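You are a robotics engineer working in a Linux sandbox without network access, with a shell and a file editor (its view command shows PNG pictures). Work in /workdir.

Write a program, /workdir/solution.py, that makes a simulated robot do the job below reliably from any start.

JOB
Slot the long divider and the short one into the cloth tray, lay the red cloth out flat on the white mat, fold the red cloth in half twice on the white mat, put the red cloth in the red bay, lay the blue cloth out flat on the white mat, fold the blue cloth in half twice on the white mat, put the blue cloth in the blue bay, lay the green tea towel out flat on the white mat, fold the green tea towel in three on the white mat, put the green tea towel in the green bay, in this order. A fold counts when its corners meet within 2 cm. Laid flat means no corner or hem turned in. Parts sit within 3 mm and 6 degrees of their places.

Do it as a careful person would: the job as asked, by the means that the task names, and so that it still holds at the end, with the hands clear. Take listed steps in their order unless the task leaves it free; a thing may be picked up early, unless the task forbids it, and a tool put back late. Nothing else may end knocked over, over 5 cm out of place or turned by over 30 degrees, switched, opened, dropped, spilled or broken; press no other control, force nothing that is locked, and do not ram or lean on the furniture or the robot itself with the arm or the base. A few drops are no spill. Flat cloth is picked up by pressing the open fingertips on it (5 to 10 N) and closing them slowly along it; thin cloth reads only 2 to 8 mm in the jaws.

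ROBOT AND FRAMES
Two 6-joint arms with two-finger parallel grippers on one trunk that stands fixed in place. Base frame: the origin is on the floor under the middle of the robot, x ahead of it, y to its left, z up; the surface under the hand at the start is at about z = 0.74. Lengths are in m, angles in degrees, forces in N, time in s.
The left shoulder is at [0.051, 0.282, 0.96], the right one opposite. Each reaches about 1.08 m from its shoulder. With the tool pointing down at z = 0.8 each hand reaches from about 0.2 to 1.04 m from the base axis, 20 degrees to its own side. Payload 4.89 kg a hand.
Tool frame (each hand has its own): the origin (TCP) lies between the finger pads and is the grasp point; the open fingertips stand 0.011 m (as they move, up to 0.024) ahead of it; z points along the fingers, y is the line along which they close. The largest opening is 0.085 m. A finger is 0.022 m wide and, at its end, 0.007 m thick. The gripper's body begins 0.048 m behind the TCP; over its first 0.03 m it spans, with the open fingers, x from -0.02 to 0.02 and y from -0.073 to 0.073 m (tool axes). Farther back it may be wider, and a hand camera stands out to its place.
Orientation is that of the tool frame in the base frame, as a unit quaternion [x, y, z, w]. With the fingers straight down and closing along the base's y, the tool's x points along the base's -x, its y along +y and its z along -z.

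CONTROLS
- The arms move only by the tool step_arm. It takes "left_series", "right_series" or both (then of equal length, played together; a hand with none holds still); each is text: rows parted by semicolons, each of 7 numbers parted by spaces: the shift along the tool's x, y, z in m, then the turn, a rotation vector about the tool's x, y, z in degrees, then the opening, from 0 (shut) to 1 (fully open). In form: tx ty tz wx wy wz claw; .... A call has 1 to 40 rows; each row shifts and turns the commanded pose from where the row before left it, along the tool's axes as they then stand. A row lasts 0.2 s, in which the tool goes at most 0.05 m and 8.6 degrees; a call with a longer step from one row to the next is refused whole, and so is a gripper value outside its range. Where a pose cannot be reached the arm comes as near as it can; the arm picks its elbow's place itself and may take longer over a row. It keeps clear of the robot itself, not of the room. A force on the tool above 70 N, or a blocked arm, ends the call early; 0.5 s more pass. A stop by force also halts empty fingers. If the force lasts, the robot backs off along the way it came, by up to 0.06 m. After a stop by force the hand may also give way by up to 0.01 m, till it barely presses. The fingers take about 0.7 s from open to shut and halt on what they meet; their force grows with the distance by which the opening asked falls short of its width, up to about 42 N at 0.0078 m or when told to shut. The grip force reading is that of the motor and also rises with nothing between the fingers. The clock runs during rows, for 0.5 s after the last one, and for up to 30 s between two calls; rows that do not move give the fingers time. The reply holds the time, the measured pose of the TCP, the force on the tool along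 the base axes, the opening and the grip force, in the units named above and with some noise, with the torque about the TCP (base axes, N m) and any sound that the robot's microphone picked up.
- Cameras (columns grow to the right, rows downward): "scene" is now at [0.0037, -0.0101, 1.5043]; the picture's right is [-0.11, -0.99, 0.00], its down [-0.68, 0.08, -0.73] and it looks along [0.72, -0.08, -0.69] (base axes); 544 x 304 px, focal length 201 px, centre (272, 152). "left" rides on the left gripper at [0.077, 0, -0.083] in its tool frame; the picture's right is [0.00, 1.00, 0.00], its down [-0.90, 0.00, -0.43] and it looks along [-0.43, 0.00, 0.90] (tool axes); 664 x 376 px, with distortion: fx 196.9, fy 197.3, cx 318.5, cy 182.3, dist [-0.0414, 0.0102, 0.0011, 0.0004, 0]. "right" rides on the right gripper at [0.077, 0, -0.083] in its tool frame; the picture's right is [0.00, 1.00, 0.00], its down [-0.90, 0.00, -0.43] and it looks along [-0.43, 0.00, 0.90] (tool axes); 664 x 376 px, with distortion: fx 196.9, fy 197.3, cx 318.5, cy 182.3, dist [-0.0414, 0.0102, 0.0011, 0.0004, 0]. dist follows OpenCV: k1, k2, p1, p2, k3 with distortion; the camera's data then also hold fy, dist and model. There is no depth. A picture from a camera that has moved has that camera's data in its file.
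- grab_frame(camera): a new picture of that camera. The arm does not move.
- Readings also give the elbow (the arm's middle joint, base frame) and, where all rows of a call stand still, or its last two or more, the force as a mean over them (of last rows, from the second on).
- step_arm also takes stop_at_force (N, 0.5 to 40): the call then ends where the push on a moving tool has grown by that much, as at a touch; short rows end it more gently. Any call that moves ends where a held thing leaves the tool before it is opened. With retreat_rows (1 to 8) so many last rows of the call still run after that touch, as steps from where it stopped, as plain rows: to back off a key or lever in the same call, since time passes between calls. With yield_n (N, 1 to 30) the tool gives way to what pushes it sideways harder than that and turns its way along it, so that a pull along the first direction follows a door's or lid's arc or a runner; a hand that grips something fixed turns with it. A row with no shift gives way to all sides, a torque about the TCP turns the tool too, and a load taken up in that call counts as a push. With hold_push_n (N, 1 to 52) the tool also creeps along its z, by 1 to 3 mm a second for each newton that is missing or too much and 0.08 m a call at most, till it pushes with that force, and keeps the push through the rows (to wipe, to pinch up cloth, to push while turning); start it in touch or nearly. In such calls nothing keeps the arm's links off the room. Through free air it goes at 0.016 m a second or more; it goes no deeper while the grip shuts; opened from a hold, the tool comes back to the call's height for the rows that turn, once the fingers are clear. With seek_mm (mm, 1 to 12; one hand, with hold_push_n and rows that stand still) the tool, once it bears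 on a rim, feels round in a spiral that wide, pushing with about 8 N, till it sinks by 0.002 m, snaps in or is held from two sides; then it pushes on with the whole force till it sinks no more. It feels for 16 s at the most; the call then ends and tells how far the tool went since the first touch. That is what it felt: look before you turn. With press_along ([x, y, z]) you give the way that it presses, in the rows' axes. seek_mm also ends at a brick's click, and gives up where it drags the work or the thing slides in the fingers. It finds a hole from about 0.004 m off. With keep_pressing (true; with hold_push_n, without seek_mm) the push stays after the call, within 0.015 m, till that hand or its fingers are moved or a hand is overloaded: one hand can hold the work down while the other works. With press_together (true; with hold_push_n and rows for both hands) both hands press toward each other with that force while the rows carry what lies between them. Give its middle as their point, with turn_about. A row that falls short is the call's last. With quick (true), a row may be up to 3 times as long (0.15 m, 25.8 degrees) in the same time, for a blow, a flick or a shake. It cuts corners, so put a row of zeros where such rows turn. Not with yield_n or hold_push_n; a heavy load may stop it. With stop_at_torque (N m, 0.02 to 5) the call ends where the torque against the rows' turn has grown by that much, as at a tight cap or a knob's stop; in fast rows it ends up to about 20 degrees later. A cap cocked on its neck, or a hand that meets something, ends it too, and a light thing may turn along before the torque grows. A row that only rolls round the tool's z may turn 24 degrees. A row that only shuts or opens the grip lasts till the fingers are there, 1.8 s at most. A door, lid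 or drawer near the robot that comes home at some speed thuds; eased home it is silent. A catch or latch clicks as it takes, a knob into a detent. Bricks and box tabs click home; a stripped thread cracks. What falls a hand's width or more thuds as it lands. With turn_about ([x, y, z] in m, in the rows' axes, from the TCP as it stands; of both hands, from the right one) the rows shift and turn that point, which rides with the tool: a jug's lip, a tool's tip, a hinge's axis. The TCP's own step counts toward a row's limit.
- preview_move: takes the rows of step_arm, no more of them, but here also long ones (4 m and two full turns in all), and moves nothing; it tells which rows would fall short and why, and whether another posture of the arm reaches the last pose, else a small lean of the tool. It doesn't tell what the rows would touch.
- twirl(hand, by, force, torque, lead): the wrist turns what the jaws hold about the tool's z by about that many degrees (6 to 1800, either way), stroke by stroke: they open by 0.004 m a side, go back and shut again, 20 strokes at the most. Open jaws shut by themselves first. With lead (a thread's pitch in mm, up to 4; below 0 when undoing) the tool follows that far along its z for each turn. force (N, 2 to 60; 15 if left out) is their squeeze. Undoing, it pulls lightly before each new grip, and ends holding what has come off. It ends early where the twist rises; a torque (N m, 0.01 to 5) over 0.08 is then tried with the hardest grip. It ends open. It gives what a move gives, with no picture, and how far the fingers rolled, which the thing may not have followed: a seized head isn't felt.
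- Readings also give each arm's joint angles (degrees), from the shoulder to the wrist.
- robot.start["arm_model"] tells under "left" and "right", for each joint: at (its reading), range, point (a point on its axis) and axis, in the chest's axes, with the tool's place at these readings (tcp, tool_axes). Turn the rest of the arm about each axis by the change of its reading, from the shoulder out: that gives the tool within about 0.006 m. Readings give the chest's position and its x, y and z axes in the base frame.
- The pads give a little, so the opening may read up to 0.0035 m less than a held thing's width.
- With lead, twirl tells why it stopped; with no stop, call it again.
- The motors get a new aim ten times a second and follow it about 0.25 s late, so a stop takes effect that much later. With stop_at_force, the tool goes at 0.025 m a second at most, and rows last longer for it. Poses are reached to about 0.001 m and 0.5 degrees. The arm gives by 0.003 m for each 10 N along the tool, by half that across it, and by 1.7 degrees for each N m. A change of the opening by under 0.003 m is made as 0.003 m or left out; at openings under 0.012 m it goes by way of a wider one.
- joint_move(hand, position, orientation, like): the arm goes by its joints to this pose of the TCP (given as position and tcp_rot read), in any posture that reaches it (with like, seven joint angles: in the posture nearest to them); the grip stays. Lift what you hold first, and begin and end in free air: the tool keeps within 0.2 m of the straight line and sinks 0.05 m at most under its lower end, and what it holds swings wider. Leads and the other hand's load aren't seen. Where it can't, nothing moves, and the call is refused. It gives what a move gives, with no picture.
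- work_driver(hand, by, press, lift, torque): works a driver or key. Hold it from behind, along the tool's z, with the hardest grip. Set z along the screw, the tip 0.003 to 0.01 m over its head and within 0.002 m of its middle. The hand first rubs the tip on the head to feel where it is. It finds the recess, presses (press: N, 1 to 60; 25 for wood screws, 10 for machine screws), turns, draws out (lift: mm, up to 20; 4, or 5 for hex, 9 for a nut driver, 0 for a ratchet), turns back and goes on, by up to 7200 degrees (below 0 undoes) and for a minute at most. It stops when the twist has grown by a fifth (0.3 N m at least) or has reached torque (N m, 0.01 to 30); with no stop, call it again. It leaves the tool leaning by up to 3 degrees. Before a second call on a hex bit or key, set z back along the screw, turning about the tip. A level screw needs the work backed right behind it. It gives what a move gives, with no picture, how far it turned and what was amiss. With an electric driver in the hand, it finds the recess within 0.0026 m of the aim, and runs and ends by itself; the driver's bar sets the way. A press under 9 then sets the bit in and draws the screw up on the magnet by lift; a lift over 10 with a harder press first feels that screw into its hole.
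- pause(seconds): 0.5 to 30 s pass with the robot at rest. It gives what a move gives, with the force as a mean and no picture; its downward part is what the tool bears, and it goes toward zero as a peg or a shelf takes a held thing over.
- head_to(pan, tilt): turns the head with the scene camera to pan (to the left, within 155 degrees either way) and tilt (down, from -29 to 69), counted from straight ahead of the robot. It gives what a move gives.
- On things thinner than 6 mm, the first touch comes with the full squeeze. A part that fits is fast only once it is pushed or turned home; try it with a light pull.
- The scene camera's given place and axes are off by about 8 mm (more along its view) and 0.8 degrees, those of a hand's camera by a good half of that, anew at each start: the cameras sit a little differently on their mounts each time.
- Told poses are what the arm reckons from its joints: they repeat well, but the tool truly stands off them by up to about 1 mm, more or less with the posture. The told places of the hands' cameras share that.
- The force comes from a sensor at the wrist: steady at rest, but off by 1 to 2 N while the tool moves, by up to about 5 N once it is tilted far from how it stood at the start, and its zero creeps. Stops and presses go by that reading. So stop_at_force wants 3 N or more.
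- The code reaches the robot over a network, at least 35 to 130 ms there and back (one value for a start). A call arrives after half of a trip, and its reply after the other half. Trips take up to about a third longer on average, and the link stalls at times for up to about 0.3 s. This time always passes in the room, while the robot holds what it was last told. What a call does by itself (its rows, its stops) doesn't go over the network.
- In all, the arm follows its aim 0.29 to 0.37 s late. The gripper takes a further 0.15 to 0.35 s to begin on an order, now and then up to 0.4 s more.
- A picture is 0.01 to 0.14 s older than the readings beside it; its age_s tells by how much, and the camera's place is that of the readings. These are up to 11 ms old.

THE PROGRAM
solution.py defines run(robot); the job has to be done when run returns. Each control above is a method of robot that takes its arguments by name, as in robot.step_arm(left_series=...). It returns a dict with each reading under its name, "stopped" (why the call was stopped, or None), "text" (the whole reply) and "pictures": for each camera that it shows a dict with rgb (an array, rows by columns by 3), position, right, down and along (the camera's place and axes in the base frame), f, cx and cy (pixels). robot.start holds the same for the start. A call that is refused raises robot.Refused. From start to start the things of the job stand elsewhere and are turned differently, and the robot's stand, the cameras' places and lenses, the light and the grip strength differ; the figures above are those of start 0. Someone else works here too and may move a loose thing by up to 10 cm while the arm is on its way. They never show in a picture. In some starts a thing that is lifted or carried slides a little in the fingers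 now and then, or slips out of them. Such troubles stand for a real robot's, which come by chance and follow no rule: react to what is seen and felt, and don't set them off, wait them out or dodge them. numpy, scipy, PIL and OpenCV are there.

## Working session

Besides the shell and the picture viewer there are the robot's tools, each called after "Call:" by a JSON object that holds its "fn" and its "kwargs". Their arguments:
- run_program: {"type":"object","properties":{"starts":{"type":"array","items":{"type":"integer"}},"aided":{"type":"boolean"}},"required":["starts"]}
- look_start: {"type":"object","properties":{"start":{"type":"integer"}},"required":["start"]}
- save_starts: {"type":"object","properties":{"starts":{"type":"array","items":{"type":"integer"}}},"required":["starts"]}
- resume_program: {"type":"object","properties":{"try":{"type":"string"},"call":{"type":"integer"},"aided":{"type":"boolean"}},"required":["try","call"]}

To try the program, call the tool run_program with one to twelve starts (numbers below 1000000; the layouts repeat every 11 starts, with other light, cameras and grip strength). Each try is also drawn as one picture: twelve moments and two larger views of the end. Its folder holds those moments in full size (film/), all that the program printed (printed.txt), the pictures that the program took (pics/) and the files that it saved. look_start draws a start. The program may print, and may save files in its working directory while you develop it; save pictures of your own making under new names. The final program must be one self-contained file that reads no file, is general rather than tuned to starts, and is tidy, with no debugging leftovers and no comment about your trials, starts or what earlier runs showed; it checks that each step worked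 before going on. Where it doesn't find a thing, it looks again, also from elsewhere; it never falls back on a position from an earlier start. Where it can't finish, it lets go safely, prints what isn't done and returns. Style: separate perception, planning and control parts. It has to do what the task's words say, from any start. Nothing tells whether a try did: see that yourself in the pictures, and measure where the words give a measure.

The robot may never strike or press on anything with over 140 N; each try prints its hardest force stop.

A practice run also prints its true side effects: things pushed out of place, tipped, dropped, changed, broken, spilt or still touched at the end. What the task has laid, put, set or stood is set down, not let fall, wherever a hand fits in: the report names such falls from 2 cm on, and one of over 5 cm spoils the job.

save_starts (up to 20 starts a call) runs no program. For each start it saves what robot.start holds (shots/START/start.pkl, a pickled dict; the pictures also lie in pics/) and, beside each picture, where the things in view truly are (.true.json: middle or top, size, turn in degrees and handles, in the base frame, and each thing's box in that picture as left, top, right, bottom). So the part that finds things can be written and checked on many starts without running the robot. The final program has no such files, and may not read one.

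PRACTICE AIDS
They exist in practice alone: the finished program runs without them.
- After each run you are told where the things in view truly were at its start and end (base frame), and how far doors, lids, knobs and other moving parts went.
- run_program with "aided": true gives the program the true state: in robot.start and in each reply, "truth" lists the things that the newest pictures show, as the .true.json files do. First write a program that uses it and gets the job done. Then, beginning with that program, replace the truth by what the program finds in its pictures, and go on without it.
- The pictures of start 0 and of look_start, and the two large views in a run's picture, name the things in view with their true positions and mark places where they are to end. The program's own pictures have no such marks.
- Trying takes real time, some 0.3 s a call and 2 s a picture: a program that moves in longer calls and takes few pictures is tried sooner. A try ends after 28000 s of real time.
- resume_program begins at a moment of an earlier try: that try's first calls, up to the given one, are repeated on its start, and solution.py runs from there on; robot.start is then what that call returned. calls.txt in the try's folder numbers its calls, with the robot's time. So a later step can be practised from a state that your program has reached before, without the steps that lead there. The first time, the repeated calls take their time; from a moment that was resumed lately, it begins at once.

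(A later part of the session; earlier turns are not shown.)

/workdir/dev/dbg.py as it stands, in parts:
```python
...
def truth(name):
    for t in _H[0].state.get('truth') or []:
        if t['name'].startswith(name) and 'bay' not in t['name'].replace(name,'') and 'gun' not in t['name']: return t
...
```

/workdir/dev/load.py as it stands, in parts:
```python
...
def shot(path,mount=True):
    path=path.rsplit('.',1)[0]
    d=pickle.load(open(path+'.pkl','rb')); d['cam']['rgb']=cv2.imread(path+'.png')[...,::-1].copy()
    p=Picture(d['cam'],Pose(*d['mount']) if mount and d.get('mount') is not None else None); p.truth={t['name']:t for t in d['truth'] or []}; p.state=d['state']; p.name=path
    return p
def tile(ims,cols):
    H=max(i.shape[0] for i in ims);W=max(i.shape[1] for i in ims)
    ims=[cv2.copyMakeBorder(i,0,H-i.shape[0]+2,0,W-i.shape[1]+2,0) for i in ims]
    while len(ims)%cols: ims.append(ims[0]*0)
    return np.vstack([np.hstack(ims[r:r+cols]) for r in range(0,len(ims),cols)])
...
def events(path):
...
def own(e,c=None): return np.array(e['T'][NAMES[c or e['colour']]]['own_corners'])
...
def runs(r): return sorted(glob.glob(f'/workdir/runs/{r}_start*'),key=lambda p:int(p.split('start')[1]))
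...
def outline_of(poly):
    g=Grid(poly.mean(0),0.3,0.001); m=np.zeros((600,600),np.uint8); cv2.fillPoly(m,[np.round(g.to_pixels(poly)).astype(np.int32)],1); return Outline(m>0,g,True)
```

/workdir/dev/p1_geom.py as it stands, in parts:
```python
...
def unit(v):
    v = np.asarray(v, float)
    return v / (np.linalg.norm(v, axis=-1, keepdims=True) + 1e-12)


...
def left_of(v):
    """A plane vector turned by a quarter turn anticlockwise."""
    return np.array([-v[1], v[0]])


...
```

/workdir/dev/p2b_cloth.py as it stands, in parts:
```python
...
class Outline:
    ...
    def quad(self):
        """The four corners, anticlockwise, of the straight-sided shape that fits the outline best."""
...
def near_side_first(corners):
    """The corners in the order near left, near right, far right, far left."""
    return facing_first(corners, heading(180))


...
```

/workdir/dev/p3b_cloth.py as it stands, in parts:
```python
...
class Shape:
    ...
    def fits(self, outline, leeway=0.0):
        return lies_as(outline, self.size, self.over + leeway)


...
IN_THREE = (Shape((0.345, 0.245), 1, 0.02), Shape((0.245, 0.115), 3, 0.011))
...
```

View /workdir/v/a.png

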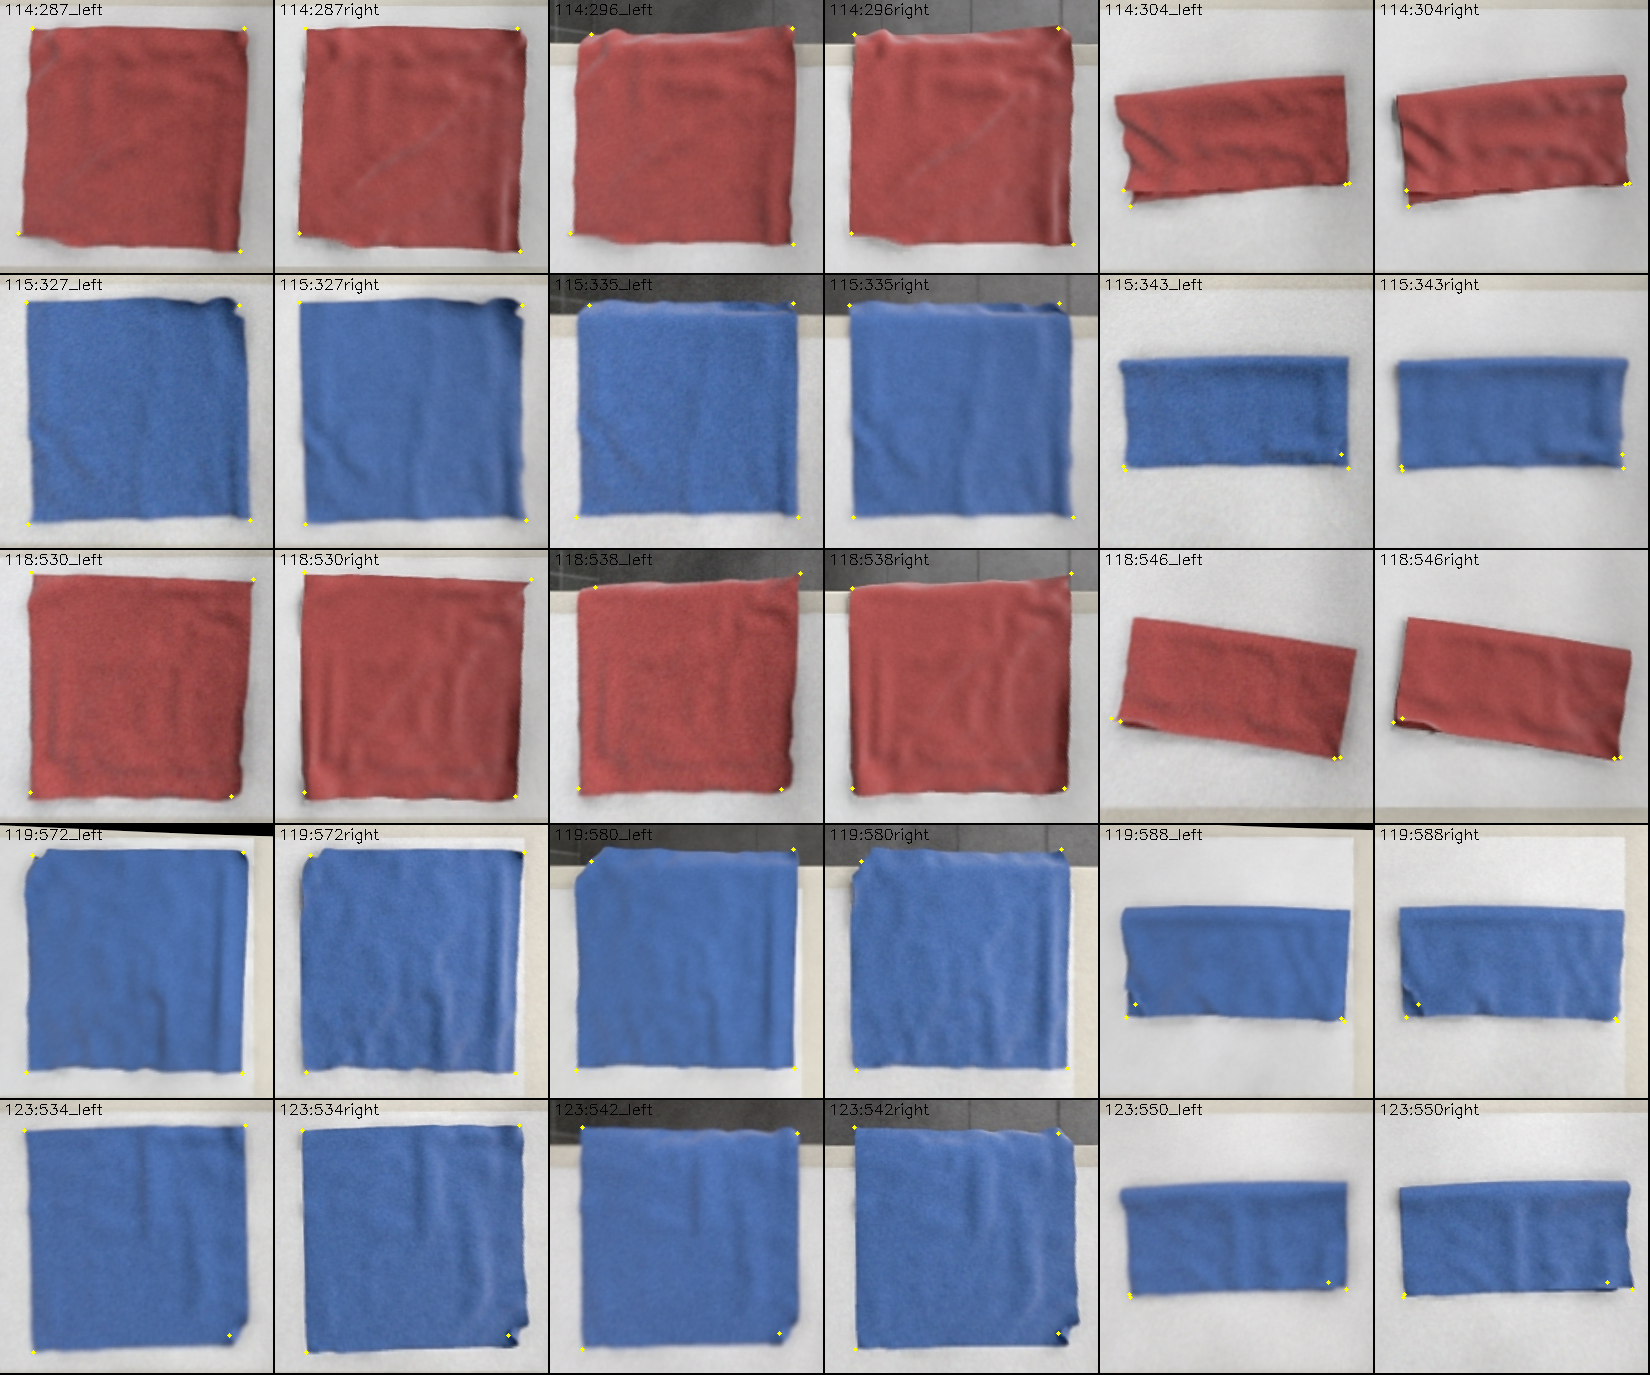

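```bash
cd /workdir; cat > /tmp/t31.py <<'E'
exec(open('/workdir/dev/load.py').read())
for lay in (1,2):
  X=[]
  for run in sys.argv[1:]:
    for d in runs(run):
      E=events(d)
      for i,e in enumerate(E):
        if e['ev']=='scoop' and e['layers']==lay and e['ok'] and e['rows']==7 and e['colour']!='green':
            v=[v for v in E[:i] if v['ev']=='view'][-1]
            nx=next(v for v in E[i:] if v['ev']=='view')
            try: c1,c2=own(v),own(nx)
            except KeyError: continue
            P=v['points']; ys=P[P[:,0]<0.60][:,1]
            near=np.argsort(c1[:,0])[:2]
            for k in near:
                far=[j for j in range(4) if j not in near]; j=min(far,key=lambda j:abs(c1[j,1]-c1[k,1]))
                left=c1[k,1]>P[:,1].mean()
                if lay==2 and abs(c1[k,1]-P[:,1].mean())<0.02: continue
                y=ys.max()-0.018 if left else ys.min()+0.018
                m=abs(P[:,1]-y)<0.011; xs=P[m&(P[:,0]<0.62)][:,0]; xf=P[m&(P[:,0]>0.65)][:,0]
                vis=0.572-xs.mean() if len(xs) else np.nan
                xs=np.sort(xs)[:6]; vis=0.572-xs.mean()
                X.append((1000*vis,1000*(0.572-c1[k,0]),1000*(c1[k,2]-.742),1000*(c2[k,0]-c2[j,0]),1000*(c2[k,0]-np.median(np.sort(xf)[-6:])),1000*(c2[k,2]-.742),1000*(np.sort(xf)[-6:].mean()-.572)))
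  X=np.array(X); X=X[np.argsort(X[:,0])]; print('layers',lay,'vis truejut z1 | dx dx_vs_outline z2 far'); print(np.round(X).astype(int).T)
  for col in (0,1):
    a=np.polyfit(X[:,col],X[:,3],1); print(col,a,'res',np.std(X[:,3]-np.polyval(a,X[:,col])),'raw',X[:,3].std(),X[:,3].mean())
E
python3 /tmp/t31.py 040 | cut -c1-200; cat dev/tw.py
```

```text
layers 1 vis truejut z1 | dx dx_vs_outline z2 far
[[  5   6   8   8  10  10  10  10  11  12  12  13  13  13  13  14  14  15  15  15  15  16  18  18  18  18  19  19  19  19  19  20  20  21  21  21  21  22  22  22  22  23  24  26]
 [  5   9  13  10  11  12  11  10  11  13  13  17  15  16  14  18  20  20  20  22  11  17  21  17  19  16  11   8  22  19  23  23  18  21  18  20  16  26  20  22  22  23  26  28]
 [-26 -24 -21 -25 -24 -23 -21 -16 -14 -13 -15 -22 -20 -20 -10 -18  -7  -2 -12 -12 -19 -10 -10  -7 -13 -19  -3  -3  -7   3  -3   8  -9 -14 -18 -10  -5   1  -5  -2  -6  -1   2  -2]
 [-13 -21 -21 -16  -1  -4 -10 -15 -16 -12 -19   2   0  -5 -13  -3  -7  -1   0  -1  -9 -18   1  -1  -2  -5  -9 -16  -4  -3  -3  -1   3  -1   4   0 -10   9  -6   1  -2  -4   2   1]
 [-21 -12 -10 -16   4  -3  -8 -13 -13 -10   8  16  -1  -3 -11  33  -3  34   4   7  -4 -16   0   2   0  -5  -8 -19   0  -2   6   3  -3   0  -4  -7   1  -1   0  -1   0   1  -1  -1]
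 [ 27  11  11  16  13  10  14  14  15  21  15   9  13   4  21  16   5  12  14  13  11  12   5  13   5   8  22  16   3   9  11   3  16  11  19  12  10   7   6   7   4   3   7   1]
 [227 212 212 216 221 212 218 222 219 222 211 211 221 217 219 215 221 221 214 210 218 217 219 216 225 220 218 222 223 226 213 223 224 220 216 220 212 218 221 221 221 222 220 211]]
0 [  0.845 -19.308] res 5.8623217147343825 raw 7.286173649198945 -5.659090909090914
1 [  0.988 -22.435] res 5.067741910081954 raw 7.286173649198945 -5.659090909090914
layers 2 vis truejut z1 | dx dx_vs_outline z2 far
[[ 15  15  16  16  17  17  17  17  18  18  19  19  20  20  21  21  21  21  21  21  21  21  22  22  22  22  22  22  23  23  23  23  23  23  23  23  26  26  26  26  27  27]
 [ 18  17  21  18  18   7  20  18  22  21   9  21  20  17  24  11  21  18  21  24  18  19  21  22  21  23  22  23  23  20  20  27  22  24  25  24  27  17  27  18  24  23]
 [-20 -13 -16  -9  21 -18 -13  -9 -17 -10  -2  -3   2 -18  -6   7  -2   5  -8  -7 -14 -12 -14  -7  -8 -17  -7 -11   8   6 -13   4  -8   0   6   0   0 -12  -1 -14   1  -4]
 [ -4  -4   2  -3  -3   2  -4   2   7   6 -11  -9  -3   0 -11 -22   1   1   0   4   1   2  -4  -2  -4  -4  -8  -9   3  -2  -3   8  -3   2   3  -1   4  -5   3  -3  -8 -11]
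 [ 26  26   3  -2  -7  -2   8  14  35  34   0   3  -4  -1  -5 -16   1   1  42  46   4   5   1   3  10   8  -1  -2  11   6  -4   7   0   5   4   0   9   0   4  -2  18  15]
 [ 11   8  16  13   5  24   9  11   9   7  11  13   9  20   6   4  14   9  14  12  18  15  11   8   7   9  10  12   7  10  11   9  14   6  10  10  10  20   4  10   9   8]
 [217 217 218 218 228 228 219 219 220 220 225 225 217 217 216 216 224 224 225 225 223 223 221 221 214 214 214 214 225 225 219 219 218 218 218 218 223 223 219 219 219 219]]
0 [-0.138  0.772] res 5.672504789526722 raw 5.688632895317385 -2.1428571428571397
1 [  0.48  -11.925] res 5.324112775307488 raw 5.688632895317385 -2.1428571428571397
# tw.py RUN : the towel from flat to bay
import sys
exec(open('/workdir/dev/load.py').read())
rows=[]
for r in runs(sys.argv[1]):
    E=[e for e in events(r) if e.get('colour')=='green' and e['ev'] in('view','flat','bay','plan')]
    for i,e in enumerate(E):
        if e['ev']!='flat': continue
        ns=[e['n']]; txt=[]
        for f in [e]+E[i+1:]:
            if f['ev']=='plan' and f['what'] not in('fold',): break
            if f is e or f['ev'] in('view','bay'):
                c=own(f,'green'); s=side_lengths(c); txt.append(f"{f['ev'][0]}{f['n']} {np.round(s*1000).astype(int)} z{np.round((c[:,2]-.742)*1000).astype(int)}"); ns.append(f['n'])
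            if len(ns)>4 or f['ev']=='bay': break
        print(r.split('start')[1],' | '.join(txt).replace('  ',' '))
        ims=[cv2.imread(f'{r}/d{n:04d}.png') for n in ns[1:]]; ims=[cv2.resize(i[10:430,10:430],(250,250),interpolation=cv2.INTER_AREA) for i in ims]; rows+=ims+[ims[0]*0]*(4-len(ims))
cv2.imwrite('/workdir/v/a.png',tile(rows,8))
```

```bash
cd /workdir; for s in 112 113 114 117 118 119 121 123 130; do echo == $s; awk '/FLAT green/{p=1} p' runs/040_start$s/log.txt | grep -a -E "VIEW|FLAT|SCOOP|SETBACK|BAY|PLAN (fold|edge|slide)|pinch crease" | awk '/FLAT/{p=1} p{print} /SETBACK/{p=0}' | sed -E 's/  +/ /g; s/ T[0-9]+$//; s/ tray err.*//; s/ end .*//' | grep -a -v "PLAN edge" | cut -c1-150; done
```

```text
== 112
 FLAT green 12 []
 PLAN fold crease ['left', 'right'] cost 0.2 pitch [10, 0]
 pinch crease {'l': 2.4, 'r': 2.4} 
 VIEW green 0.34 0.34 at [-12, 111] box [259, 122] 5 true [242, 119, 239, 99] z [1, 1, 16, 13] top 20
 SETBACK the fold of the green tea towel went amiss
== 113
 FLAT green 6 []
 PLAN fold crease ['left', 'right'] cost 0.54 pitch [10, 0]
 pinch crease {'l': 2.0, 'r': 2.3} 
 VIEW green 0.36 0.35 at [-9, 121] box [250, 121] 3 true [238, 116, 218, 110] z [1, 12, 23, 18] top 23
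 PLAN slide left -3 [-67, 0, 0]
 VIEW green 0.34 0.34 at [-69, 121] box [244, 121] 0 true [231, 114, 224, 110] z [-20, 13, 23, 11] top 23
 SCOOP 3 [3.9] ok
 BAY green True at [-7, -1] box [260, 121] -3 area 0.98 true [164, 121, 224, 111] z [3, 11, 19, 21] top 28
== 114
 FLAT green 22 []
 PLAN fold crease ['right', 'left'] cost 0.41 pitch [20, 10]
 pinch crease {'r': 2.5, 'l': 2.0} 
 VIEW green 0.33 0.32 at [-3, 114] box [253, 112] 1 true [238, 94, 231, 99] z [1, 1, 15, 17] top 26
 PLAN slide left 0 [-71, 0, 0]
 VIEW green 0.33 0.31 at [-71, 113] box [249, 112] 0 true [220, 95, 231, 98] z [1, -23, -9, 17] top 27
 SCOOP 3 [3.2] ok
 BAY green True at [5, -9] box [256, 120] 0 area 1.00 true [240, 97, 232, 107] z [3, 3, 18, 21] top 32
== 117
 FLAT green 7 []
 PLAN fold crease ['left', 'right'] cost 0.66 pitch [10, 0]
 pinch crease {'l': 1.9, 'r': 1.9} 
 VIEW green 0.34 0.33 at [12, 118] box [252, 123] 3 true [235, 100, 235, 112] z [3, 15, 1, 10] top 19
 PLAN slide left -2 [-87, 0, 0]
 VIEW green 0.33 0.32 at [-70, 118] box [249, 122] -2 true [239, 102, 220, 112] z [2, -8, -23, 10] top 19
 SCOOP 3 [10.6] ok
 BAY green True at [2, -8] box [255, 124] 0 area 1.02 true [238, 104, 237, 115] z [3, 16, 3, 12] top 20
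== 118
 FLAT green 5 []
 PLAN fold crease ['right', 'left'] cost 0.41 pitch [20, 10]
 pinch crease {'r': 2.3, 'l': 6.1} 
 VIEW green 0.34 0.34 at [0, 110] box [253, 119] 1 true [240, 88, 230, 88] z [1, 1, 15, 4] top 16
 PLAN slide left 0 [-72, 0, 0]
 VIEW green 0.34 0.33 at [-69, 109] box [250, 116] 1 true [230, 92, 229, 89] z [1, -20, 3, 4] top 16
 SCOOP 3 [3.2] ok
 BAY green True at [-2, -7] box [256, 120] -3 area 1.05 true [241, 91, 230, 84] z [3, 3, 19, 9] top 19
== 119
 FLAT green 6 []
 PLAN slide right -15 [-10, 11, 0]
 VIEW green 0.93 0.92 at [-7, 20] box [339, 245] 83 true [236, 328, 223, 332] z [1, 1, 13, 0] top 18
 PLAN slide right -15 [-10, 11, 0]
 VIEW green 0.92 0.92 at [-16, 30] box [337, 245] 75 true [233, 324, 223, 330] z [-1, 1, 13, -1] top 17
 SETBACK the fold of the green tea towel went amiss
 FLAT green 4 []
 PLAN slide right -15 [-10, 11, 0]
 VIEW green 0.96 0.94 at [-21, 17] box [342, 243] 83 true [236, 328, 242, 343] z [1, 8, 1, 11] top 11
 PLAN fold crease ['left', 'right'] cost 1.32 pitch [40, 0]
 pinch crease {'l': 1.9, 'r': 2.5} 
 VIEW green 0.34 0.33 at [1, 129] box [252, 116] -5 true [240, 110, 247, 94] z [11, 19, 1, 8] top 19
 PLAN slide right 5 [-75, 0, 0]
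 VIEW green 0.34 0.32 at [-71, 128] box [248, 116] 0 true [242, 111, 232, 95] z [12, -4, -20, 9] top 17
 SCOOP 3 [3.7] ok
 BAY green True at [-1, 1] box [254, 116] -3 area 0.99 true [233, 106, 193, 121] z [3, 24, 3, 3] top 31
== 121
 FLAT green 5 []
 PLAN fold crease ['left', 'right'] cost 0.72 pitch [10, 0]
 pinch crease {'l': 2.1, 'r': 2.1} 
 VIEW green 0.34 0.34 at [17, 114] box [252, 120] 2 true [236, 116, 240, 109] z [1, 13, 10, 23] top 24
 PLAN slide left -2 [-90, 0, 0]
 VIEW green 0.33 0.33 at [-69, 115] box [248, 120] 0 true [230, 117, 245, 112] z [-20, 14, 10, 4] top 23
 SCOOP 3 [3.3] ok
 BAY green True at [-5, -1] box [255, 118] -4 area 1.02 true [228, 115, 239, 116] z [3, 17, 15, 18] top 23
== 123
 FLAT green 15 [('c', -37, 17)]
 PLAN fold crease ['left', 'right'] cost 0.28 pitch [10, 0]
 pinch crease {'l': 2.7, 'r': 2.4} 
 VIEW green 0.35 0.34 at [0, 122] box [254, 123] 1 true [230, 98, 247, 76] z [17, 8, 1, 1] top 20
 PLAN slide right -2 [-74, 0, 0]
 VIEW green 0.35 0.34 at [-69, 121] box [250, 122] -1 true [231, 98, 230, 79] z [9, 8, 1, -24] top 20
 SCOOP 3 [3.6] ok
 BAY green False at [0, -3] box [261, 123] -3 area 1.04 true [228, 96, 174, 43] z [22, 17, 11, 3] top 28
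 BAY green False at [-1, -3] box [261, 122] -4 area 1.04 true [228, 96, 174, 43] z [22, 17, 11, 3] top 28
 SETBACK the green tea towel did not come to lie folded in its bay
 FLAT green 15 []
 PLAN fold crease ['left', 'right'] cost 0.28 pitch [10, 0]
 pinch crease {'l': 2.7, 'r': 2.4} 
 VIEW green 0.35 0.34 at [-1, 127] box [260, 117] -1 true [227, 103, 242, 113] z [1, 10, 12, 23] top 23
 SETBACK the fold of the green tea towel went amiss
== 130
 FLAT green 21 []
 PLAN slide right -15 [-10, 11, 0]
 VIEW green 0.94 0.93 at [-10, 19] box [338, 244] 79 true [232, 323, 240, 333] z [5, 1, 12, 2] top 13
 SETBACK the fold of the green tea towel went amiss
 FLAT green 5 []
 PLAN slide right -15 [-10, 11, 0]
 VIEW green 0.94 0.93 at [-7, 17] box [340, 241] 82 true [233, 322, 235, 334] z [5, 0, 15, 2] top 15
 PLAN fold crease ['left', 'right'] cost 1.32 pitch [40, 0]
 pinch crease {'l': 2.0, 'r': 2.5} 
 VIEW green 0.38 0.36 at [8, 131] box [249, 134] -8 true [239, 140, 235, 116] z [4, -1, 15, 7] top 18
 SETBACK the fold of the green tea towel went amiss
```

```bash
cd /workdir; cat > /tmp/t32.py <<'E'
exec(open('/workdir/dev/load.py').read())
for run in sys.argv[1:]:
    for d in runs(run):
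      E=events(d)
      for i,e in enumerate(E):
        if e['ev']=='plan' and e['what']=='fold' and e.get('colour')=='green':
            v=[v for v in E[:i] if v['ev']=='view'][-1]
            nx=next((v for v in E[i:] if v['ev']=='view'),None)
            try: c1,c2=own(v),own(nx)
            except (KeyError,TypeError): continue
            o=outline_of(nx['points']); q=near_side_first(o.quad()); u=unit(q[0]-q[1]+q[3]-q[2]); al=-left_of(u)
            bot=np.argsort(-c1[:,1])[:2]; top=np.argsort(c1[:,1])[:2]; out=[]
            for kb,kt in zip(sorted(bot,key=lambda k:c1[k,0]),sorted(top,key=lambda k:c1[k,0])):
                P=o.points; s=(c2[kb,:2]+c2[kt,:2])/2@al; s=np.clip(s,(P@al).min()+0.025,(P@al).max()-0.025); m=abs(P@al-s)<0.008; w=P[m]@u
                L,R=w.max()-0.002,w.min()+0.002; xb,xt=c2[kb,:2]@u,c2[kt,:2]@u
                # creases from lengths: a+b+c=334, D=a-b+c
                D=xb-xt; b=(0.334-D)/2
                out.append(f"W{1000*(L-R):4.0f} D{1000*D:4.0f} b{1000*b:4.0f} bottom-in {1000*(L-xb):3.0f} top-in {1000*(xt-R):3.0f} along {1000*((c2[kb,:2]-c2[kt,:2])@al):3.0f}")
            print(d[-12:].replace('start',''),nx['n'],' | '.join(out),'ok' if IN_THREE[1].fits(o) else 'REJ')
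E
python3 /tmp/t32.py 038 040
```

```text
038_110 560 W 105 D 105 b 115 bottom-in  -4 top-in   5 along  14 | W 105 D  99 b 117 bottom-in   6 top-in  -1 along  34 REJ
038_110 775 W 118 D 118 b 108 bottom-in  -5 top-in   5 along  10 | W 116 D 115 b 109 bottom-in   4 top-in  -3 along  -9 ok
038_112 458 W 108 D  82 b 126 bottom-in  13 top-in  14 along -31 | W 111 D  97 b 119 bottom-in  11 top-in   4 along -33 REJ
038_112 599 W 105 D 101 b 117 bottom-in   3 top-in   1 along   3 | W 113 D  98 b 118 bottom-in  18 top-in  -3 along -18 ok
038_113 552 W 105 D  93 b 120 bottom-in  11 top-in   1 along   1 | W 108 D  92 b 121 bottom-in  13 top-in   2 along  -6 REJ
038_113 772 W 105 D  85 b 125 bottom-in  20 top-in   1 along  -8 | W 108 D 108 b 113 bottom-in  -1 top-in   1 along -18 ok
038_115 432 W 105 D  85 b 124 bottom-in  11 top-in   8 along -32 | W 109 D  87 b 123 bottom-in   8 top-in  13 along -25 REJ
038_115 550 W 106 D  95 b 120 bottom-in   4 top-in   7 along   9 | W 117 D 128 b 103 bottom-in  -5 top-in  -6 along   7 ok
038_117 510 W 100 D  99 b 118 bottom-in   3 top-in  -3 along  -5 | W 110 D 102 b 116 bottom-in   4 top-in   3 along   2 ok
038_118 731 W 111 D 116 b 109 bottom-in  -7 top-in   1 along   1 | W 105 D  74 b 130 bottom-in  19 top-in  12 along  15 ok
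038_120 474 W 106 D 101 b 117 bottom-in  -2 top-in   7 along  11 | W 109 D 104 b 115 bottom-in   4 top-in   1 along  11 ok
038_123 836 W 109 D 115 b 110 bottom-in  -5 top-in  -0 along -18 | W 108 D 109 b 112 bottom-in  -1 top-in  -0 along -17 ok
040_112 735 W 115 D 117 b 108 bottom-in   5 top-in  -7 along -10 | W 108 D  98 b 118 bottom-in  -1 top-in  11 along  -6 REJ
040_113 535 W 117 D 107 b 113 bottom-in  -5 top-in  15 along -17 | W 112 D 115 b 110 bottom-in  -3 top-in  -0 along   4 ok
040_114 717 W 101 D  93 b 120 bottom-in  -1 top-in   9 along   3 | W 107 D  97 b 118 bottom-in  -1 top-in  10 along   9 ok
040_117 623 W 111 D  99 b 117 bottom-in   9 top-in   3 along  -2 | W 119 D 112 b 111 bottom-in  10 top-in  -3 along  -1 ok
040_118 897 W 106 D  87 b 123 bottom-in  16 top-in   3 along   1 | W 112 D  87 b 123 bottom-in   7 top-in  18 along  12 ok
040_119 778 W 108 D 109 b 113 bottom-in  -4 top-in   3 along  -2 | W 110 D  94 b 120 bottom-in  14 top-in   2 along   4 ok
040_121 547 W 108 D 106 b 114 bottom-in   2 top-in   0 along -14 | W 111 D 115 b 109 bottom-in   2 top-in  -6 along -17 ok
040_123 737 W 119 D  74 b 130 bottom-in  27 top-in  18 along  -8 | W 112 D  97 b 119 bottom-in   3 top-in  11 along   8 ok
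040_123 933 W 106 D 110 b 112 bottom-in   4 top-in  -8 along -18 | W 109 D  97 b 118 bottom-in   7 top-in   6 along -33 REJ
040_130 1049 W 130 D 139 b  97 bottom-in  -3 top-in  -6 along  -6 | W 119 D 116 b 109 bottom-in  -6 top-in   9 along  -2 REJ
```

```bash
cd /workdir; cat dev/p2d_parts.py dev/p3_plan.py; grep -n "balls\|radii\|BALL" dev/p1_geom.py
```

```text
# --- Tray and dividers ---------------------------------------------------------------

PLATE_HEIGHT, PLATE_THICKNESS = 0.05, 0.003
TRAY_FLOOR, TRAY_RIM, STAND_FLOOR = 0.004, 0.035, 0.006     # heights over the table
TRAY_HALF = 0.16            # from the tray's middle to its walls
LABEL_SIZE = (0.040, 0.110)
BAYS = {"red": (-0.0775, 0.08), "blue": (-0.0775, -0.08), "green": (0.0815, 0.0)}   # a label lies in each bay's middle


@dataclass
class Panel:
    """A flat rectangle of a thing, by its corners in the thing's own frame; its colour may also be "dark"."""
    corners: np.ndarray
    colour: str
    thickness: float = 0.0

    def points(self, along, across):
        """A raster on the panel; along and across run from -1 to 1 between its edges."""
        a, b, _, d = self.corners
        return (b + d) / 2 + np.reshape(along, (1, -1, 1)) * (a - b) / 2 + np.reshape(across, (-1, 1, 1)) * (a - d) / 2


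@dataclass
class Divider:
    """A plate whose x runs along it and whose z is up; seat is its place in the frame of the tray's floor."""
    name: str
    length: float
    seat: Pose

    @property
    def panel(self):
        signs = np.array([[1, 0, 1], [-1, 0, 1], [-1, 0, -1], [1, 0, -1]])
        return Panel(signs * [self.length / 2, 0, PLATE_HEIGHT / 2], "dark", PLATE_THICKNESS)


DIVIDERS = (Divider("long divider", 0.314, Pose(np.array([0.004, 0, 0.025]), turn(UP, 90))),
            Divider("short divider", 0.158, Pose(np.array([-0.0773, 0, 0.025]), np.eye(3))))


def label(colour):
    signs = np.array([[1, 1, 0], [-1, 1, 0], [-1, -1, 0], [1, -1, 0]])
    return Panel(at_height(BAYS[colour], 0) + signs * at_height(LABEL_SIZE, 0) / 2, colour)


def clear_of_fingers(picture):
    """The part of a hand's picture that its own open fingers leave free, whatever it shows."""
    rows, columns = np.indices(picture.rgb.shape[:2])
    aside, down = abs(columns - picture.centre[0]) / picture.focal[0], (rows - picture.centre[1]) / picture.focal[1]
    return (down < 0.08) | ((down < 0.58) & ((aside < 0.18 + 0.5 * down) | (aside > 0.5 + 1.2 * down)))


def shade(picture):
    """How far each pixel is from black; a tint counts as brightness."""
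    rgb = cv2.GaussianBlur(picture.rgb, (0, 0), 0.6)
    return np.where(clear_of_fingers(picture), 2.5 * rgb.max(axis=2) - 1.5 * rgb.min(axis=2) + 4, np.nan)


def face_shade(picture, panel, pose):
    face = picture.sample(shade(picture), pose @ panel.points(np.linspace(-0.8, 0.8, 25), np.linspace(-0.7, 0.7, 7)), np.nan)
    return np.nanpercentile(face, 40) if np.isfinite(face).any() else np.nan


def likeness(picture, panel, pose):
    """An image that is near 1 where the picture shows the panel's colour, less elsewhere and nan where it is hidden."""
    if panel.colour != "dark":
        return np.where(clear_of_fingers(picture), np.clip(colour_score(picture.rgb, panel.colour) / 3.5, 0, 1), np.nan)
    return 1.5 - 0.5 * shade(picture) / np.maximum(face_shade(picture, panel, pose), 34)


def sight_edge(picture, image, a, b, centre, search):
    """Rays to where the image falls off going outward over the edge from a to b, and how many places were in view."""
    along = unit(b - a)
    spots = a + np.arange(0.007, length(b - a) - 0.006, 0.006)[:, None] * along
    outward = unit(np.cross(along, spots - picture.pose.p))
    outward *= np.sign(outward[0] @ (a - centre))
    step = length(centre - picture.pose.p) / picture.focal[0] / 3
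    count = int(search / step) + 10
    points = spots[:, None] + outward[:, None] * (np.arange(-count, count + 1) * step)[None, :, None]
    profiles = np.mean([picture.sample(image, points + shift * along, np.nan) for shift in (-0.002, 0, 0.002)], axis=0)
    falls = -ndimage.gaussian_filter1d(profiles, 2.0, axis=1, order=1)
    found, shown = [], np.isfinite(profiles[:, count - 7:count + 8]).all(axis=1)
    for k in np.flatnonzero(shown):
        profile, fall = profiles[k], np.nan_to_num(falls[k])
        inside, outside = np.fmax(np.roll(profile, 6), np.roll(profile, 9)), np.roll(profile, -6)
        fits = (inside > 0.55) & (inside - outside > 0.14) & (fall > np.maximum(np.roll(fall, 1), 0)) & (fall >= np.roll(fall, -1))
        fits[:9] = fits[-9:] = False
        if fits.any():
            index = int(np.argmax(fits * fall / (1 + (np.arange(len(fall)) / count - 1) ** 2)))
            found.append(unit(spots[k] + outward[k] * (peak_near(fall, index) - count) * step - picture.pose.p))
    return np.array(found), int(shown.sum())


def fit_pose(pictures, panels, pose, spread, searches=(0.012, 0.006, 0.003, 0.002)):
    """Moves a thing's pose until its panels' edges meet those in the pictures.

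    spread tells how far it may shift along and turn about its own axes. Returns the pose and, for each edge,
    the share of its places in view that agree, which is nan where no picture shows it.
    """
    edges = [(panel, k) for panel in panels for k in range(4)]
    spread, x = np.r_[spread, 0.0005], np.zeros(7)       # the last number is how far blur swells the panels

    def moved(x):
        return pose @ small_pose(x * spread)

    def placed(edge, x):
        panel, k = edges[edge]
        corners = moved(x) @ panel.corners
        return corners[k], corners[(k + 1) % 4], corners.mean(axis=0), panel

    def misses(sighting, x):
        edge, eye, rays = sighting
        a, b, centre, panel = placed(edge, x)
        outward = unit(np.cross(b - a, rays))
        outward *= np.sign(outward[0] @ (a - centre))
        return outward @ (a - eye) + x[6] * spread[6] + panel.thickness / 2 * abs(outward @ unit(np.cross(b - a, centre - a)))

    for search in searches:
        sightings, shown = [], np.zeros(len(edges))
        for picture, (number, panel) in itertools.product(pictures, enumerate(panels)):
            image = likeness(picture, panel, moved(x))
            for edge in range(4 * number, 4 * number + 4):
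                rays, count = sight_edge(picture, image, *placed(edge, x)[:3], search + panel.thickness / 2)
                shown[edge] += count
                sightings += [(edge, picture.pose.p, rays)] * (len(rays) > 0)
        if not sightings:
            return pose, np.where(shown > 2, 0.0, np.nan)
        x = optimize.least_squares(lambda x: np.concatenate([misses(s, x) / (search / 4) for s in sightings] + [x]),
                                   x, loss="soft_l1", max_nfev=25).x
    agree = np.zeros(len(edges))
    for sighting in sightings:
        agree[sighting[0]] += (abs(misses(sighting, x)) < 0.9 * searches[-1]).sum()
    return moved(x), np.where(shown > 2, agree / np.maximum(shown, 1), np.nan)


def best_matches(layers, grid, shapes, yaws, count=1):
    """(place, yaw) of the best matches of a pattern on a grid; shapes gives its weights, a function of x and y, for each layer."""
    cells, found = Grid((0.0, 0.0), 60.5 * grid.cell, grid.cell).points(0.0)[..., :2] + grid.cell / 2, []
    for yaw in yaws:
        x, y = np.moveaxis(cells @ turn(UP, yaw)[:2, :2], -1, 0)
        score = sum(cv2.filter2D(layer.astype(np.float32), -1, shape(x, y).astype(np.float32), borderType=cv2.BORDER_CONSTANT)
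                    for layer, shape in zip(layers, shapes))
        for _ in range(count):
            _, top, _, pixel = cv2.minMaxLoc(score)
            found.append((top, grid.to_world(pixel), yaw))
            cv2.circle(score, pixel, int(0.015 / grid.cell), -1.0, -1)
    matches = []
    for _, place, yaw in sorted(found, key=lambda match: -match[0]):
        if all(length(place - other) > 0.015 or abs(wrap(yaw - was, 180)) > 12 for other, was in matches):
            matches.append((place, yaw))
    return matches[:count]


def evenly(mask):
    return mask / max(mask.sum(), 1)


def find_tray(pictures, near, colours):
    """The pose of the tray's floor from the labels of these colours, or None."""
    grid, z = Grid(near.p, 0.27, 0.003), TABLE_Z + TRAY_FLOOR
    layers = [np.clip(colour_map(pictures, colour, grid, z)[0], 0, 2) for colour in colours]

    def shape(middle):
        def weights(x, y):
            beyond = np.maximum(abs(x - middle[0]) - LABEL_SIZE[0] / 2, abs(y - middle[1]) - LABEL_SIZE[1] / 2)
            return evenly(beyond < 0) - evenly((beyond > 0) & (beyond < 0.015))
        return weights

    (place, yaw), = best_matches(layers, grid, [shape(BAYS[c]) for c in colours], bearing(near.R[:, 0]) + np.arange(-30, 31, 3))
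    pose, agree = fit_pose(pictures, [label(c) for c in colours], Pose(at_height(place, z), turn(UP, yaw)),
                           [0.01, 0.01, 0.001, 0, 0, 3], (0.005, 0.003, 0.002))
    return Pose(at_height(pose.p, z), turn(UP, bearing(pose.R[:, 0]))) if (agree > 0.6).sum() > 1.5 * len(colours) else None


def tray_is_at(picture, tray):
    """Whether the labels that a picture shows lie where this pose of the tray has them."""
    seen, agree = fit_pose([picture], [label(c) for c in BAYS], tray, [0.005, 0.005, 0, 0, 0, 2], (0.004, 0.002))
    return (agree > 0.6).sum() >= 4 and length(seen.p - tray.p) < 0.003 and seen.angle_to(tray) < 1.2


def divider_guesses(pictures, divider, near, half, lying):
    """Rough poses for a standing or a lying divider within half of a place."""
    grid, end = Grid(near, half + divider.length / 2, 0.003), divider.length / 2
    images = [np.clip((135 - shade(p)) / 55, 0, 1) for p in pictures]

    def dark_at(heights):
        samples = np.array([p.sample(image, grid.points(TABLE_Z + z), np.nan) for p, image in zip(pictures, images) for z in heights])
        return np.nansum(samples, axis=0) / (np.isfinite(samples).sum(axis=0) + 0.2 * len(heights))

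    def band(x, y, along, across):
        return evenly((abs(x) >= along[0]) & (abs(x) < along[1]) & (abs(y) >= across[0]) & (abs(y) < across[1]))

    def plate(width):
        return lambda x, y: band(x, y, (0, end), (0, width)) - 0.6 * band(x, y, (end + 0.004, end + 0.022), (0, width))

    if lying:
        layers = [dark_at((0.008,))] * 2
        shapes = [plate(0.02), lambda x, y: -0.8 * band(x, y, (0, end), (0.029, 0.045))]
    else:
        layers = [dark_at((0.024, 0.034, 0.044)), dark_at((0.062, 0.068))]
        shapes = [plate(0.003), lambda x, y: -0.7 * band(x, y, (0, end), (0, 0.003))]
    return [Pose(at_height(place, TABLE_Z + (0.008 if lying else 0.028)), turn(UP, yaw) @ turn([1, 0, 0], 90 * lying))
            for place, yaw in best_matches(layers, grid, shapes, np.arange(0, 180, 3), count=3)]


def find_divider(pictures, divider, near, half, lying):
    """The poses that fit a divider's edges, the best first, each with whether it is beyond doubt."""
    fits = []
    for guess in divider_guesses(pictures, divider, near, half, lying):
        spread = [0.01, 0.01, 0.01, 12, 3, 5] if lying else [0.01, 0.01, 0.003, 0, 0, 3]
        pose, agree = fit_pose(pictures, [divider.panel], guess, spread, (0.012, 0.006, 0.003, 0.0025))
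        top, foot, ends = np.nan_to_num([agree[0], agree[2], np.fmin(agree[1], agree[3])])
        if lying:       # the grey stand is of much the same size as a lying divider
            sure = ends > 0.25 and min(top, foot) > 0.45 and any(face_shade(p, divider.panel, pose) < 76 for p in pictures)
        else:
            sure = ends > 0.25 and top > 0.6 and abs(pose.p[2] - guess.p[2]) < 0.009
        fits.append((top + foot + np.nansum(agree[1::2]) + sure, pose, sure))
    return [(pose, sure) for score, pose, sure in sorted(fits, key=lambda fit: -fit[0]) if score > 0.6]


def ribs_down(pictures, divider, pose):
    """A lying divider's pose, turned so that the ribs at its middle, if it has any, are at its foot."""
    def unevenness(across):
        points = pose @ divider.panel.points(np.linspace(-0.1, 0.1, 33), across)
        return np.nansum([np.nan_to_num(p.sample(shade(p), points, np.nan).std(axis=1)) for p in pictures])

    heights = np.linspace(0.35, 0.8, 6)
    return pose if unevenness(-heights) >= unevenness(heights) else pose @ Pose(np.zeros(3), turn([0, 1, 0], 180))


def shows_bare(pictures, places, divider, pose):
    """Whether the pictures show the bright table or mat at these places, apart from a divider that lies at this pose."""
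    covered = (abs(pose.inverse() @ places)[:, ::2] < [divider.length / 2 + 0.006, PLATE_HEIGHT / 2 + 0.006]).all(axis=1)
    return (covered | (np.max([p.sample(p.rgb.min(axis=2), places[None])[0] for p in pictures], axis=0) > 112)).all()


def top_edge_shows(picture, divider, pose):
    """Whether a picture from close by shows a divider's dark edge where this pose has it."""
    line = pose @ divider.panel.points(np.linspace(-0.9, 0.9, 40), [0.9])
    levels = np.array([picture.sample(shade(picture), line + k * pose.R[:, 1], np.nan)[0] for k in np.arange(-6, 7) / 1000]).min(axis=0)
    return (levels > 135).sum() <= 0.35 * np.isfinite(levels).sum()


def stands_at(pictures, divider, pose):
    """Whether all of a divider's face shows darker at this pose than the tray's floor round about."""
    ratios = []
    for picture in pictures:
        face, beyond = (picture.sample(shade(picture), pose @ divider.panel.points(np.linspace(-0.8, 0.8, 30), across), np.nan)
                        for across in (np.linspace(-0.5, 0.6, 5), np.r_[-3:-1.6:4j, 1.6:3:4j]))
        if np.isfinite(face).mean() > 0.5:
            ratios.append(np.nanpercentile(face, 80) / np.nanpercentile(beyond, 70))
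    return bool(ratios) and min(ratios) < 0.72

# ======================================================================================
# Planning
# ======================================================================================

def swung(tilt):
    """The turn that swings fingers which point down by the level vector tilt (degrees)."""
    return Rotation.from_rotvec([tilt[1], -tilt[0], 0], degrees=True).as_matrix()


def tilted(yaw, tilt):
    return swung(tilt) @ tool_down(yaw)


def yaw_and_tilt(R):
    tilt = unit(R[:2, 2]) * np.degrees(np.arccos(np.clip(-R[2, 2], -1, 1)))
    return bearing(-(swung(-tilt) @ R)[:, 0]), tilt


class Reach:
    """Finds poses and ways that the arms can take without meeting each other or the side wall."""

    def __init__(self, arms):
        self.arms = arms
        self.wall_y = -np.inf

    def outward(self, side, p):
        """The bearing of the arm's plane when its hand is over this place."""
        arm = self.arms[side]
        out = (np.asarray(p) - arm.base[:len(p)])[:2]
        return bearing(out) - np.degrees(np.arcsin(np.clip(arm.offset / length(out), -1, 1)))

    def rest_pose(self, side):
        return Pose(np.array([0.48, 0.36 if side == "left" else max(-0.36, self.wall_y + 0.22), 1.02]), tool_down(0))

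    def wall_gap(self, posture):
        return float((posture.balls[5:, 1] - posture.radii[5:]).min() - self.wall_y)

    def fits(self, side, pose, slack=0.006):
        posture = self.arms[side].posture(pose)
        return (posture.slack >= slack and -61 <= posture.wrist_pitch <= 268 and posture.wrist_bend >= 22
                and abs(posture.wrist_roll) <= 169 and self.wall_gap(posture) >= 0.004)

    def lean(self, side, pose, slack=0.012):
        """The pose leant by the least that lets the arm take it, or None."""
        yaw, tilt = yaw_and_tilt(pose.R)
        far = 72 * unit((pose.p - self.arms[side].base)[:2])
        for _ in range(50):
            pose = Pose(pose.p, tilted(yaw, tilt))
            if self.fits(side, pose, slack):
                return pose
            posture = self.arms[side].posture(pose)
            tilt = tilt + 2.0 * (unit(far - tilt) if posture.slack < slack or posture.wrist_bend < 22 else np.array([0, -1]))
            if length(tilt) > 80:
                break
        return None

    def apart(self, poses):
        return gap_between(*(self.arms[s].posture(poses[s]) for s in SIDES))

    def blend(self, side, a, b, share):
        """A pose between two others that keeps the wrist inside its range of roll."""
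        (yaw_a, tilt_a), (yaw_b, tilt_b) = yaw_and_tilt(a.R), yaw_and_tilt(b.R)
        out_a, out_b = self.outward(side, a.p), self.outward(side, b.p)
        yaw_a, yaw_b = out_a + wrap(yaw_a - out_a), out_b + wrap(yaw_b - out_b)
        return Pose(a.p + share * (b.p - a.p), tilted(yaw_a + share * (yaw_b - yaw_a), tilt_a + share * (tilt_b - tilt_a)))

    def way(self, start, goal, clearance=0.0):
        """Way points for the hands in goal from the poses in start, leant where they must be; None if there is no way."""
        count = 1
        for side in goal:
            samples = [self.blend(side, start[side], goal[side], k / 4) for k in range(5)]
            swing = sum(a.angle_to(b) for a, b in zip(samples, samples[1:]))
            count = max(count, int(np.ceil(max(swing / 24, length(goal[side].p - start[side].p) / 0.09))))
        clearance = min(clearance, self.apart(start) - 0.004, self.apart({**start, **goal}) - 0.004)
        points = []
        for k in range(1, count):
            poses = {s: self.lean(s, self.blend(s, start[s], goal[s], k / count), 0.006) for s in goal}
            if None in poses.values() or self.apart({**start, **poses}) < clearance:
                return None
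            points.append(poses)
        return points + [dict(goal)]

    def turns(self, start, goal, clearance):
        """A way for both hands together, else for one after the other."""
        points = self.way(start, goal, clearance)
        for first, second in itertools.permutations(goal, 2):
            if points is None:
                half = {**start, first: goal[first]}
                if self.apart(half) >= clearance:
                    parts = self.way(start, {first: goal[first]}, clearance), self.way(half, {second: goal[second]}, clearance)
                    points = None if None in parts else parts[0] + parts[1]
        return points

    def drawn_back(self, poses, distance):
        """The poses lifted and drawn towards their own shoulders."""
        back = {}
        for side, pose in poses.items():
            home = self.arms[side].base[:2] * [1, 1.3] + [0.25, 0]
            xy = pose.p[:2] + min(distance, length(home - pose.p[:2]) - 0.15) * unit(home - pose.p[:2])
            back[side] = self.lean(side, Pose(at_height(xy, max(pose.p[2], 0.92)), pose.R)) or pose
        return back

    def route(self, start, goal, clearance=0.015):
        """A way from start to goal: straight if that is free, else by way of places nearer the shoulders."""
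        points = self.turns(start, goal, clearance)
        for distance in (0.12, 0.25):
            if points is None:
                stops = [start, self.drawn_back(start, distance), self.drawn_back({**start, **goal}, distance), {**start, **goal}]
                parts = [self.turns(a, b, clearance) for a, b in zip(stops, stops[1:])]
                points = None if None in parts else sum(parts, [])
        return points

    def clear_above(self, side, pose, z):
        """Whether all of the arm but its fingertips stays above this height."""
        posture = self.arms[side].posture(pose)
        return (posture.balls[5:-1, 2] - posture.radii[5:-1]).min() > z

    def viewpoint(self, side, target, bearings, other, distance=0.24, steepness=55):
        """A pose whose camera looks down on the target along the first of these bearings that can be had, or None."""
        for extra, flatter, yaw in itertools.product((0.0, 0.06, 0.14), (0, 10, 20), bearings):
            R = tool_down(yaw, max(0.0, 90 - steepness + flatter - 16))
            sight = tool_down(yaw, 90 - steepness + flatter)[:, 2]
            pose = Pose(target - (distance + extra) * sight - R @ CAMERA_PLACE, R)
            if (self.fits(side, pose, 0.012) and self.clear_above(side, pose, TABLE_Z + 0.1)
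                    and pose.p[2] > TABLE_Z + 0.09 and self.apart({side: pose, other_side(side): other}) > 0.035):
                return pose
        return None
92:    """How an arm stands: the reach it has to spare, its wrist angles and a hull of balls round its links."""
97:    balls: np.ndarray
98:    radii: np.ndarray
104:    HAND_BALLS = np.array([[0, 0, -0.25, 0.048], [0, 0, -0.20, 0.045], [0, 0, -0.15, 0.045], [0, 0, -0.10, 0.042],
142:        balls = np.vstack([np.linspace(self.base, elbow, 5) + self.offset * across,
143:                           np.linspace(elbow, forearm_end, 6), knuckle, pose @ self.HAND_BALLS[:, :3]])
144:        radii = np.r_[[0.075] * 4, 0.088, 0.075, [0.05] * 4, 0.068, 0.06, self.HAND_BALLS[:, 3]]
146:        return Posture(float(slack), float(pitch), bend, float(roll), balls, radii)
151:    apart = np.linalg.norm(a.balls[:, None] - b.balls[None], axis=2)
152:    return float((apart - a.radii[:, None] - b.radii[None]).min())
```

```bash
cd /workdir; ls runs/040_start110/g01[2-4]*.png | tr '\n' ' '; python3 - <<'E'
exec(open('/workdir/dev/load.py').read())
fs=sorted(glob.glob('runs/040_start110/g01[2-4]*.png'))[:4]+sorted(glob.glob('runs/040_start120/g00[5-6]*.png'))[:2]
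print(fs); print(shot(fs[0]).truth.get('short divider'))
cv2.imwrite('v/a.png',tile([cv2.imread(f) for f in fs],2))
E
grep -a -E "^\[(4[4-9]|5[0-9])\]" runs/040_start120/log.txt | cut -c1-200
```

```text
runs/040_start110/g0123_left.png runs/040_start110/g0125_left.png runs/040_start110/g0127_left.png runs/040_start110/g0129_left.png runs/040_start110/g0132_left.png runs/040_start110/g0134_left.png runs/040_start110/g0136_left.png runs/040_start110/g0138_left.png runs/040_start110/g0141_left.png runs/040_start110/g0143_left.png runs/040_start110/g0145_left.png runs/040_start110/g0147_left.png ['runs/040_start110/g0123_left.png', 'runs/040_start110/g0125_left.png', 'runs/040_start110/g0127_left.png', 'runs/040_start110/g0129_left.png', 'runs/040_start120/g0053_right.png', 'runs/040_start120/g0055_right.png']
{'name': 'short divider', 'centre': [0.896, 0.208, 0.753], 'size': [0.158, 0.003, 0.05], 'yaw': -95.0, 'tilt': 75, 'foot_top_z': [0.74, 0.766]}
[44] step_arm  1s t=84.2 l:[1.057 0.22  0.812] o=0.0308 F=[0.0, 1.6, -0.1]  
[45] step_arm  2s t=86.4 l:[1.078 0.221 0.782] o=0.0308 F=[0.1, 1.5, -0.5]  
[46] step_arm  2s t=88.7 l:[1.077 0.22  0.782] o=0.0128 F=[0.3, 1.5, -0.9]  
[47] step_arm  5s t=94.4 l:[1.077 0.22  0.783] o=0.0032 F=[0.8, 1.6, 1.1]  
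[48] step_arm  2s t=96.4 l:[1.076 0.221 0.805] o=0.0029 F=[0.5, 1.4, -0.8]  
[49] step_arm  1s t=98.1 l:[1.053 0.225 0.882] o=0.0032 F=[0.1, 1.5, -1.5]  
[50] step_arm  1s t=99.1 r:[ 0.48 -0.36  1.02] o=0.0851 F=[-0.6, 0.0, -0.1]  
[51] step_arm  5s t=104.6 l:[ 0.723 -0.018  0.883] o=0.0029 F=[0.2, 0.7, -0.2]  
[52] step_arm  3s t=107.4 r:[ 0.717 -0.103  0.969] o=0.0851 F=[-0.3, -0.1, -1.2]  
[53] grab_frame right 2s t=107.4  
[54] step_arm  3s t=110.8 r:[ 0.745 -0.103  0.954] o=0.0851 F=[-0.2, -0.3, -0.5]  GAP 0.028 (14, 15)
[55] grab_frame right 1s t=110.8  GAP 0.028 (14, 15)
[56] step_arm  2s t=113.5 r:[ 0.746 -0.103  0.919] o=0.0301 F=[0.0, -0.5, 0.5]  GAP 0.026 (14, 15)
[57] step_arm  2s t=115.6 r:[ 0.747 -0.104  0.895] o=0.0301 F=[-0.2, -0.1, 0.3] stopped in row 1 (right hand): the force on the tool changed by as much as was asked; the commanded pose now lies on the
[58] step_arm  1s t=116.7 r:[ 0.744 -0.103  0.954] o=0.0301 F=[0.2, -0.5, -0.2]  GAP 0.027 (14, 15)
[59] step_arm  2s t=118.7 r:[ 0.744 -0.102  1.005] o=0.056 F=[-0.2, -0.3, -0.2]  GAP 0.035 (13, 15)
```

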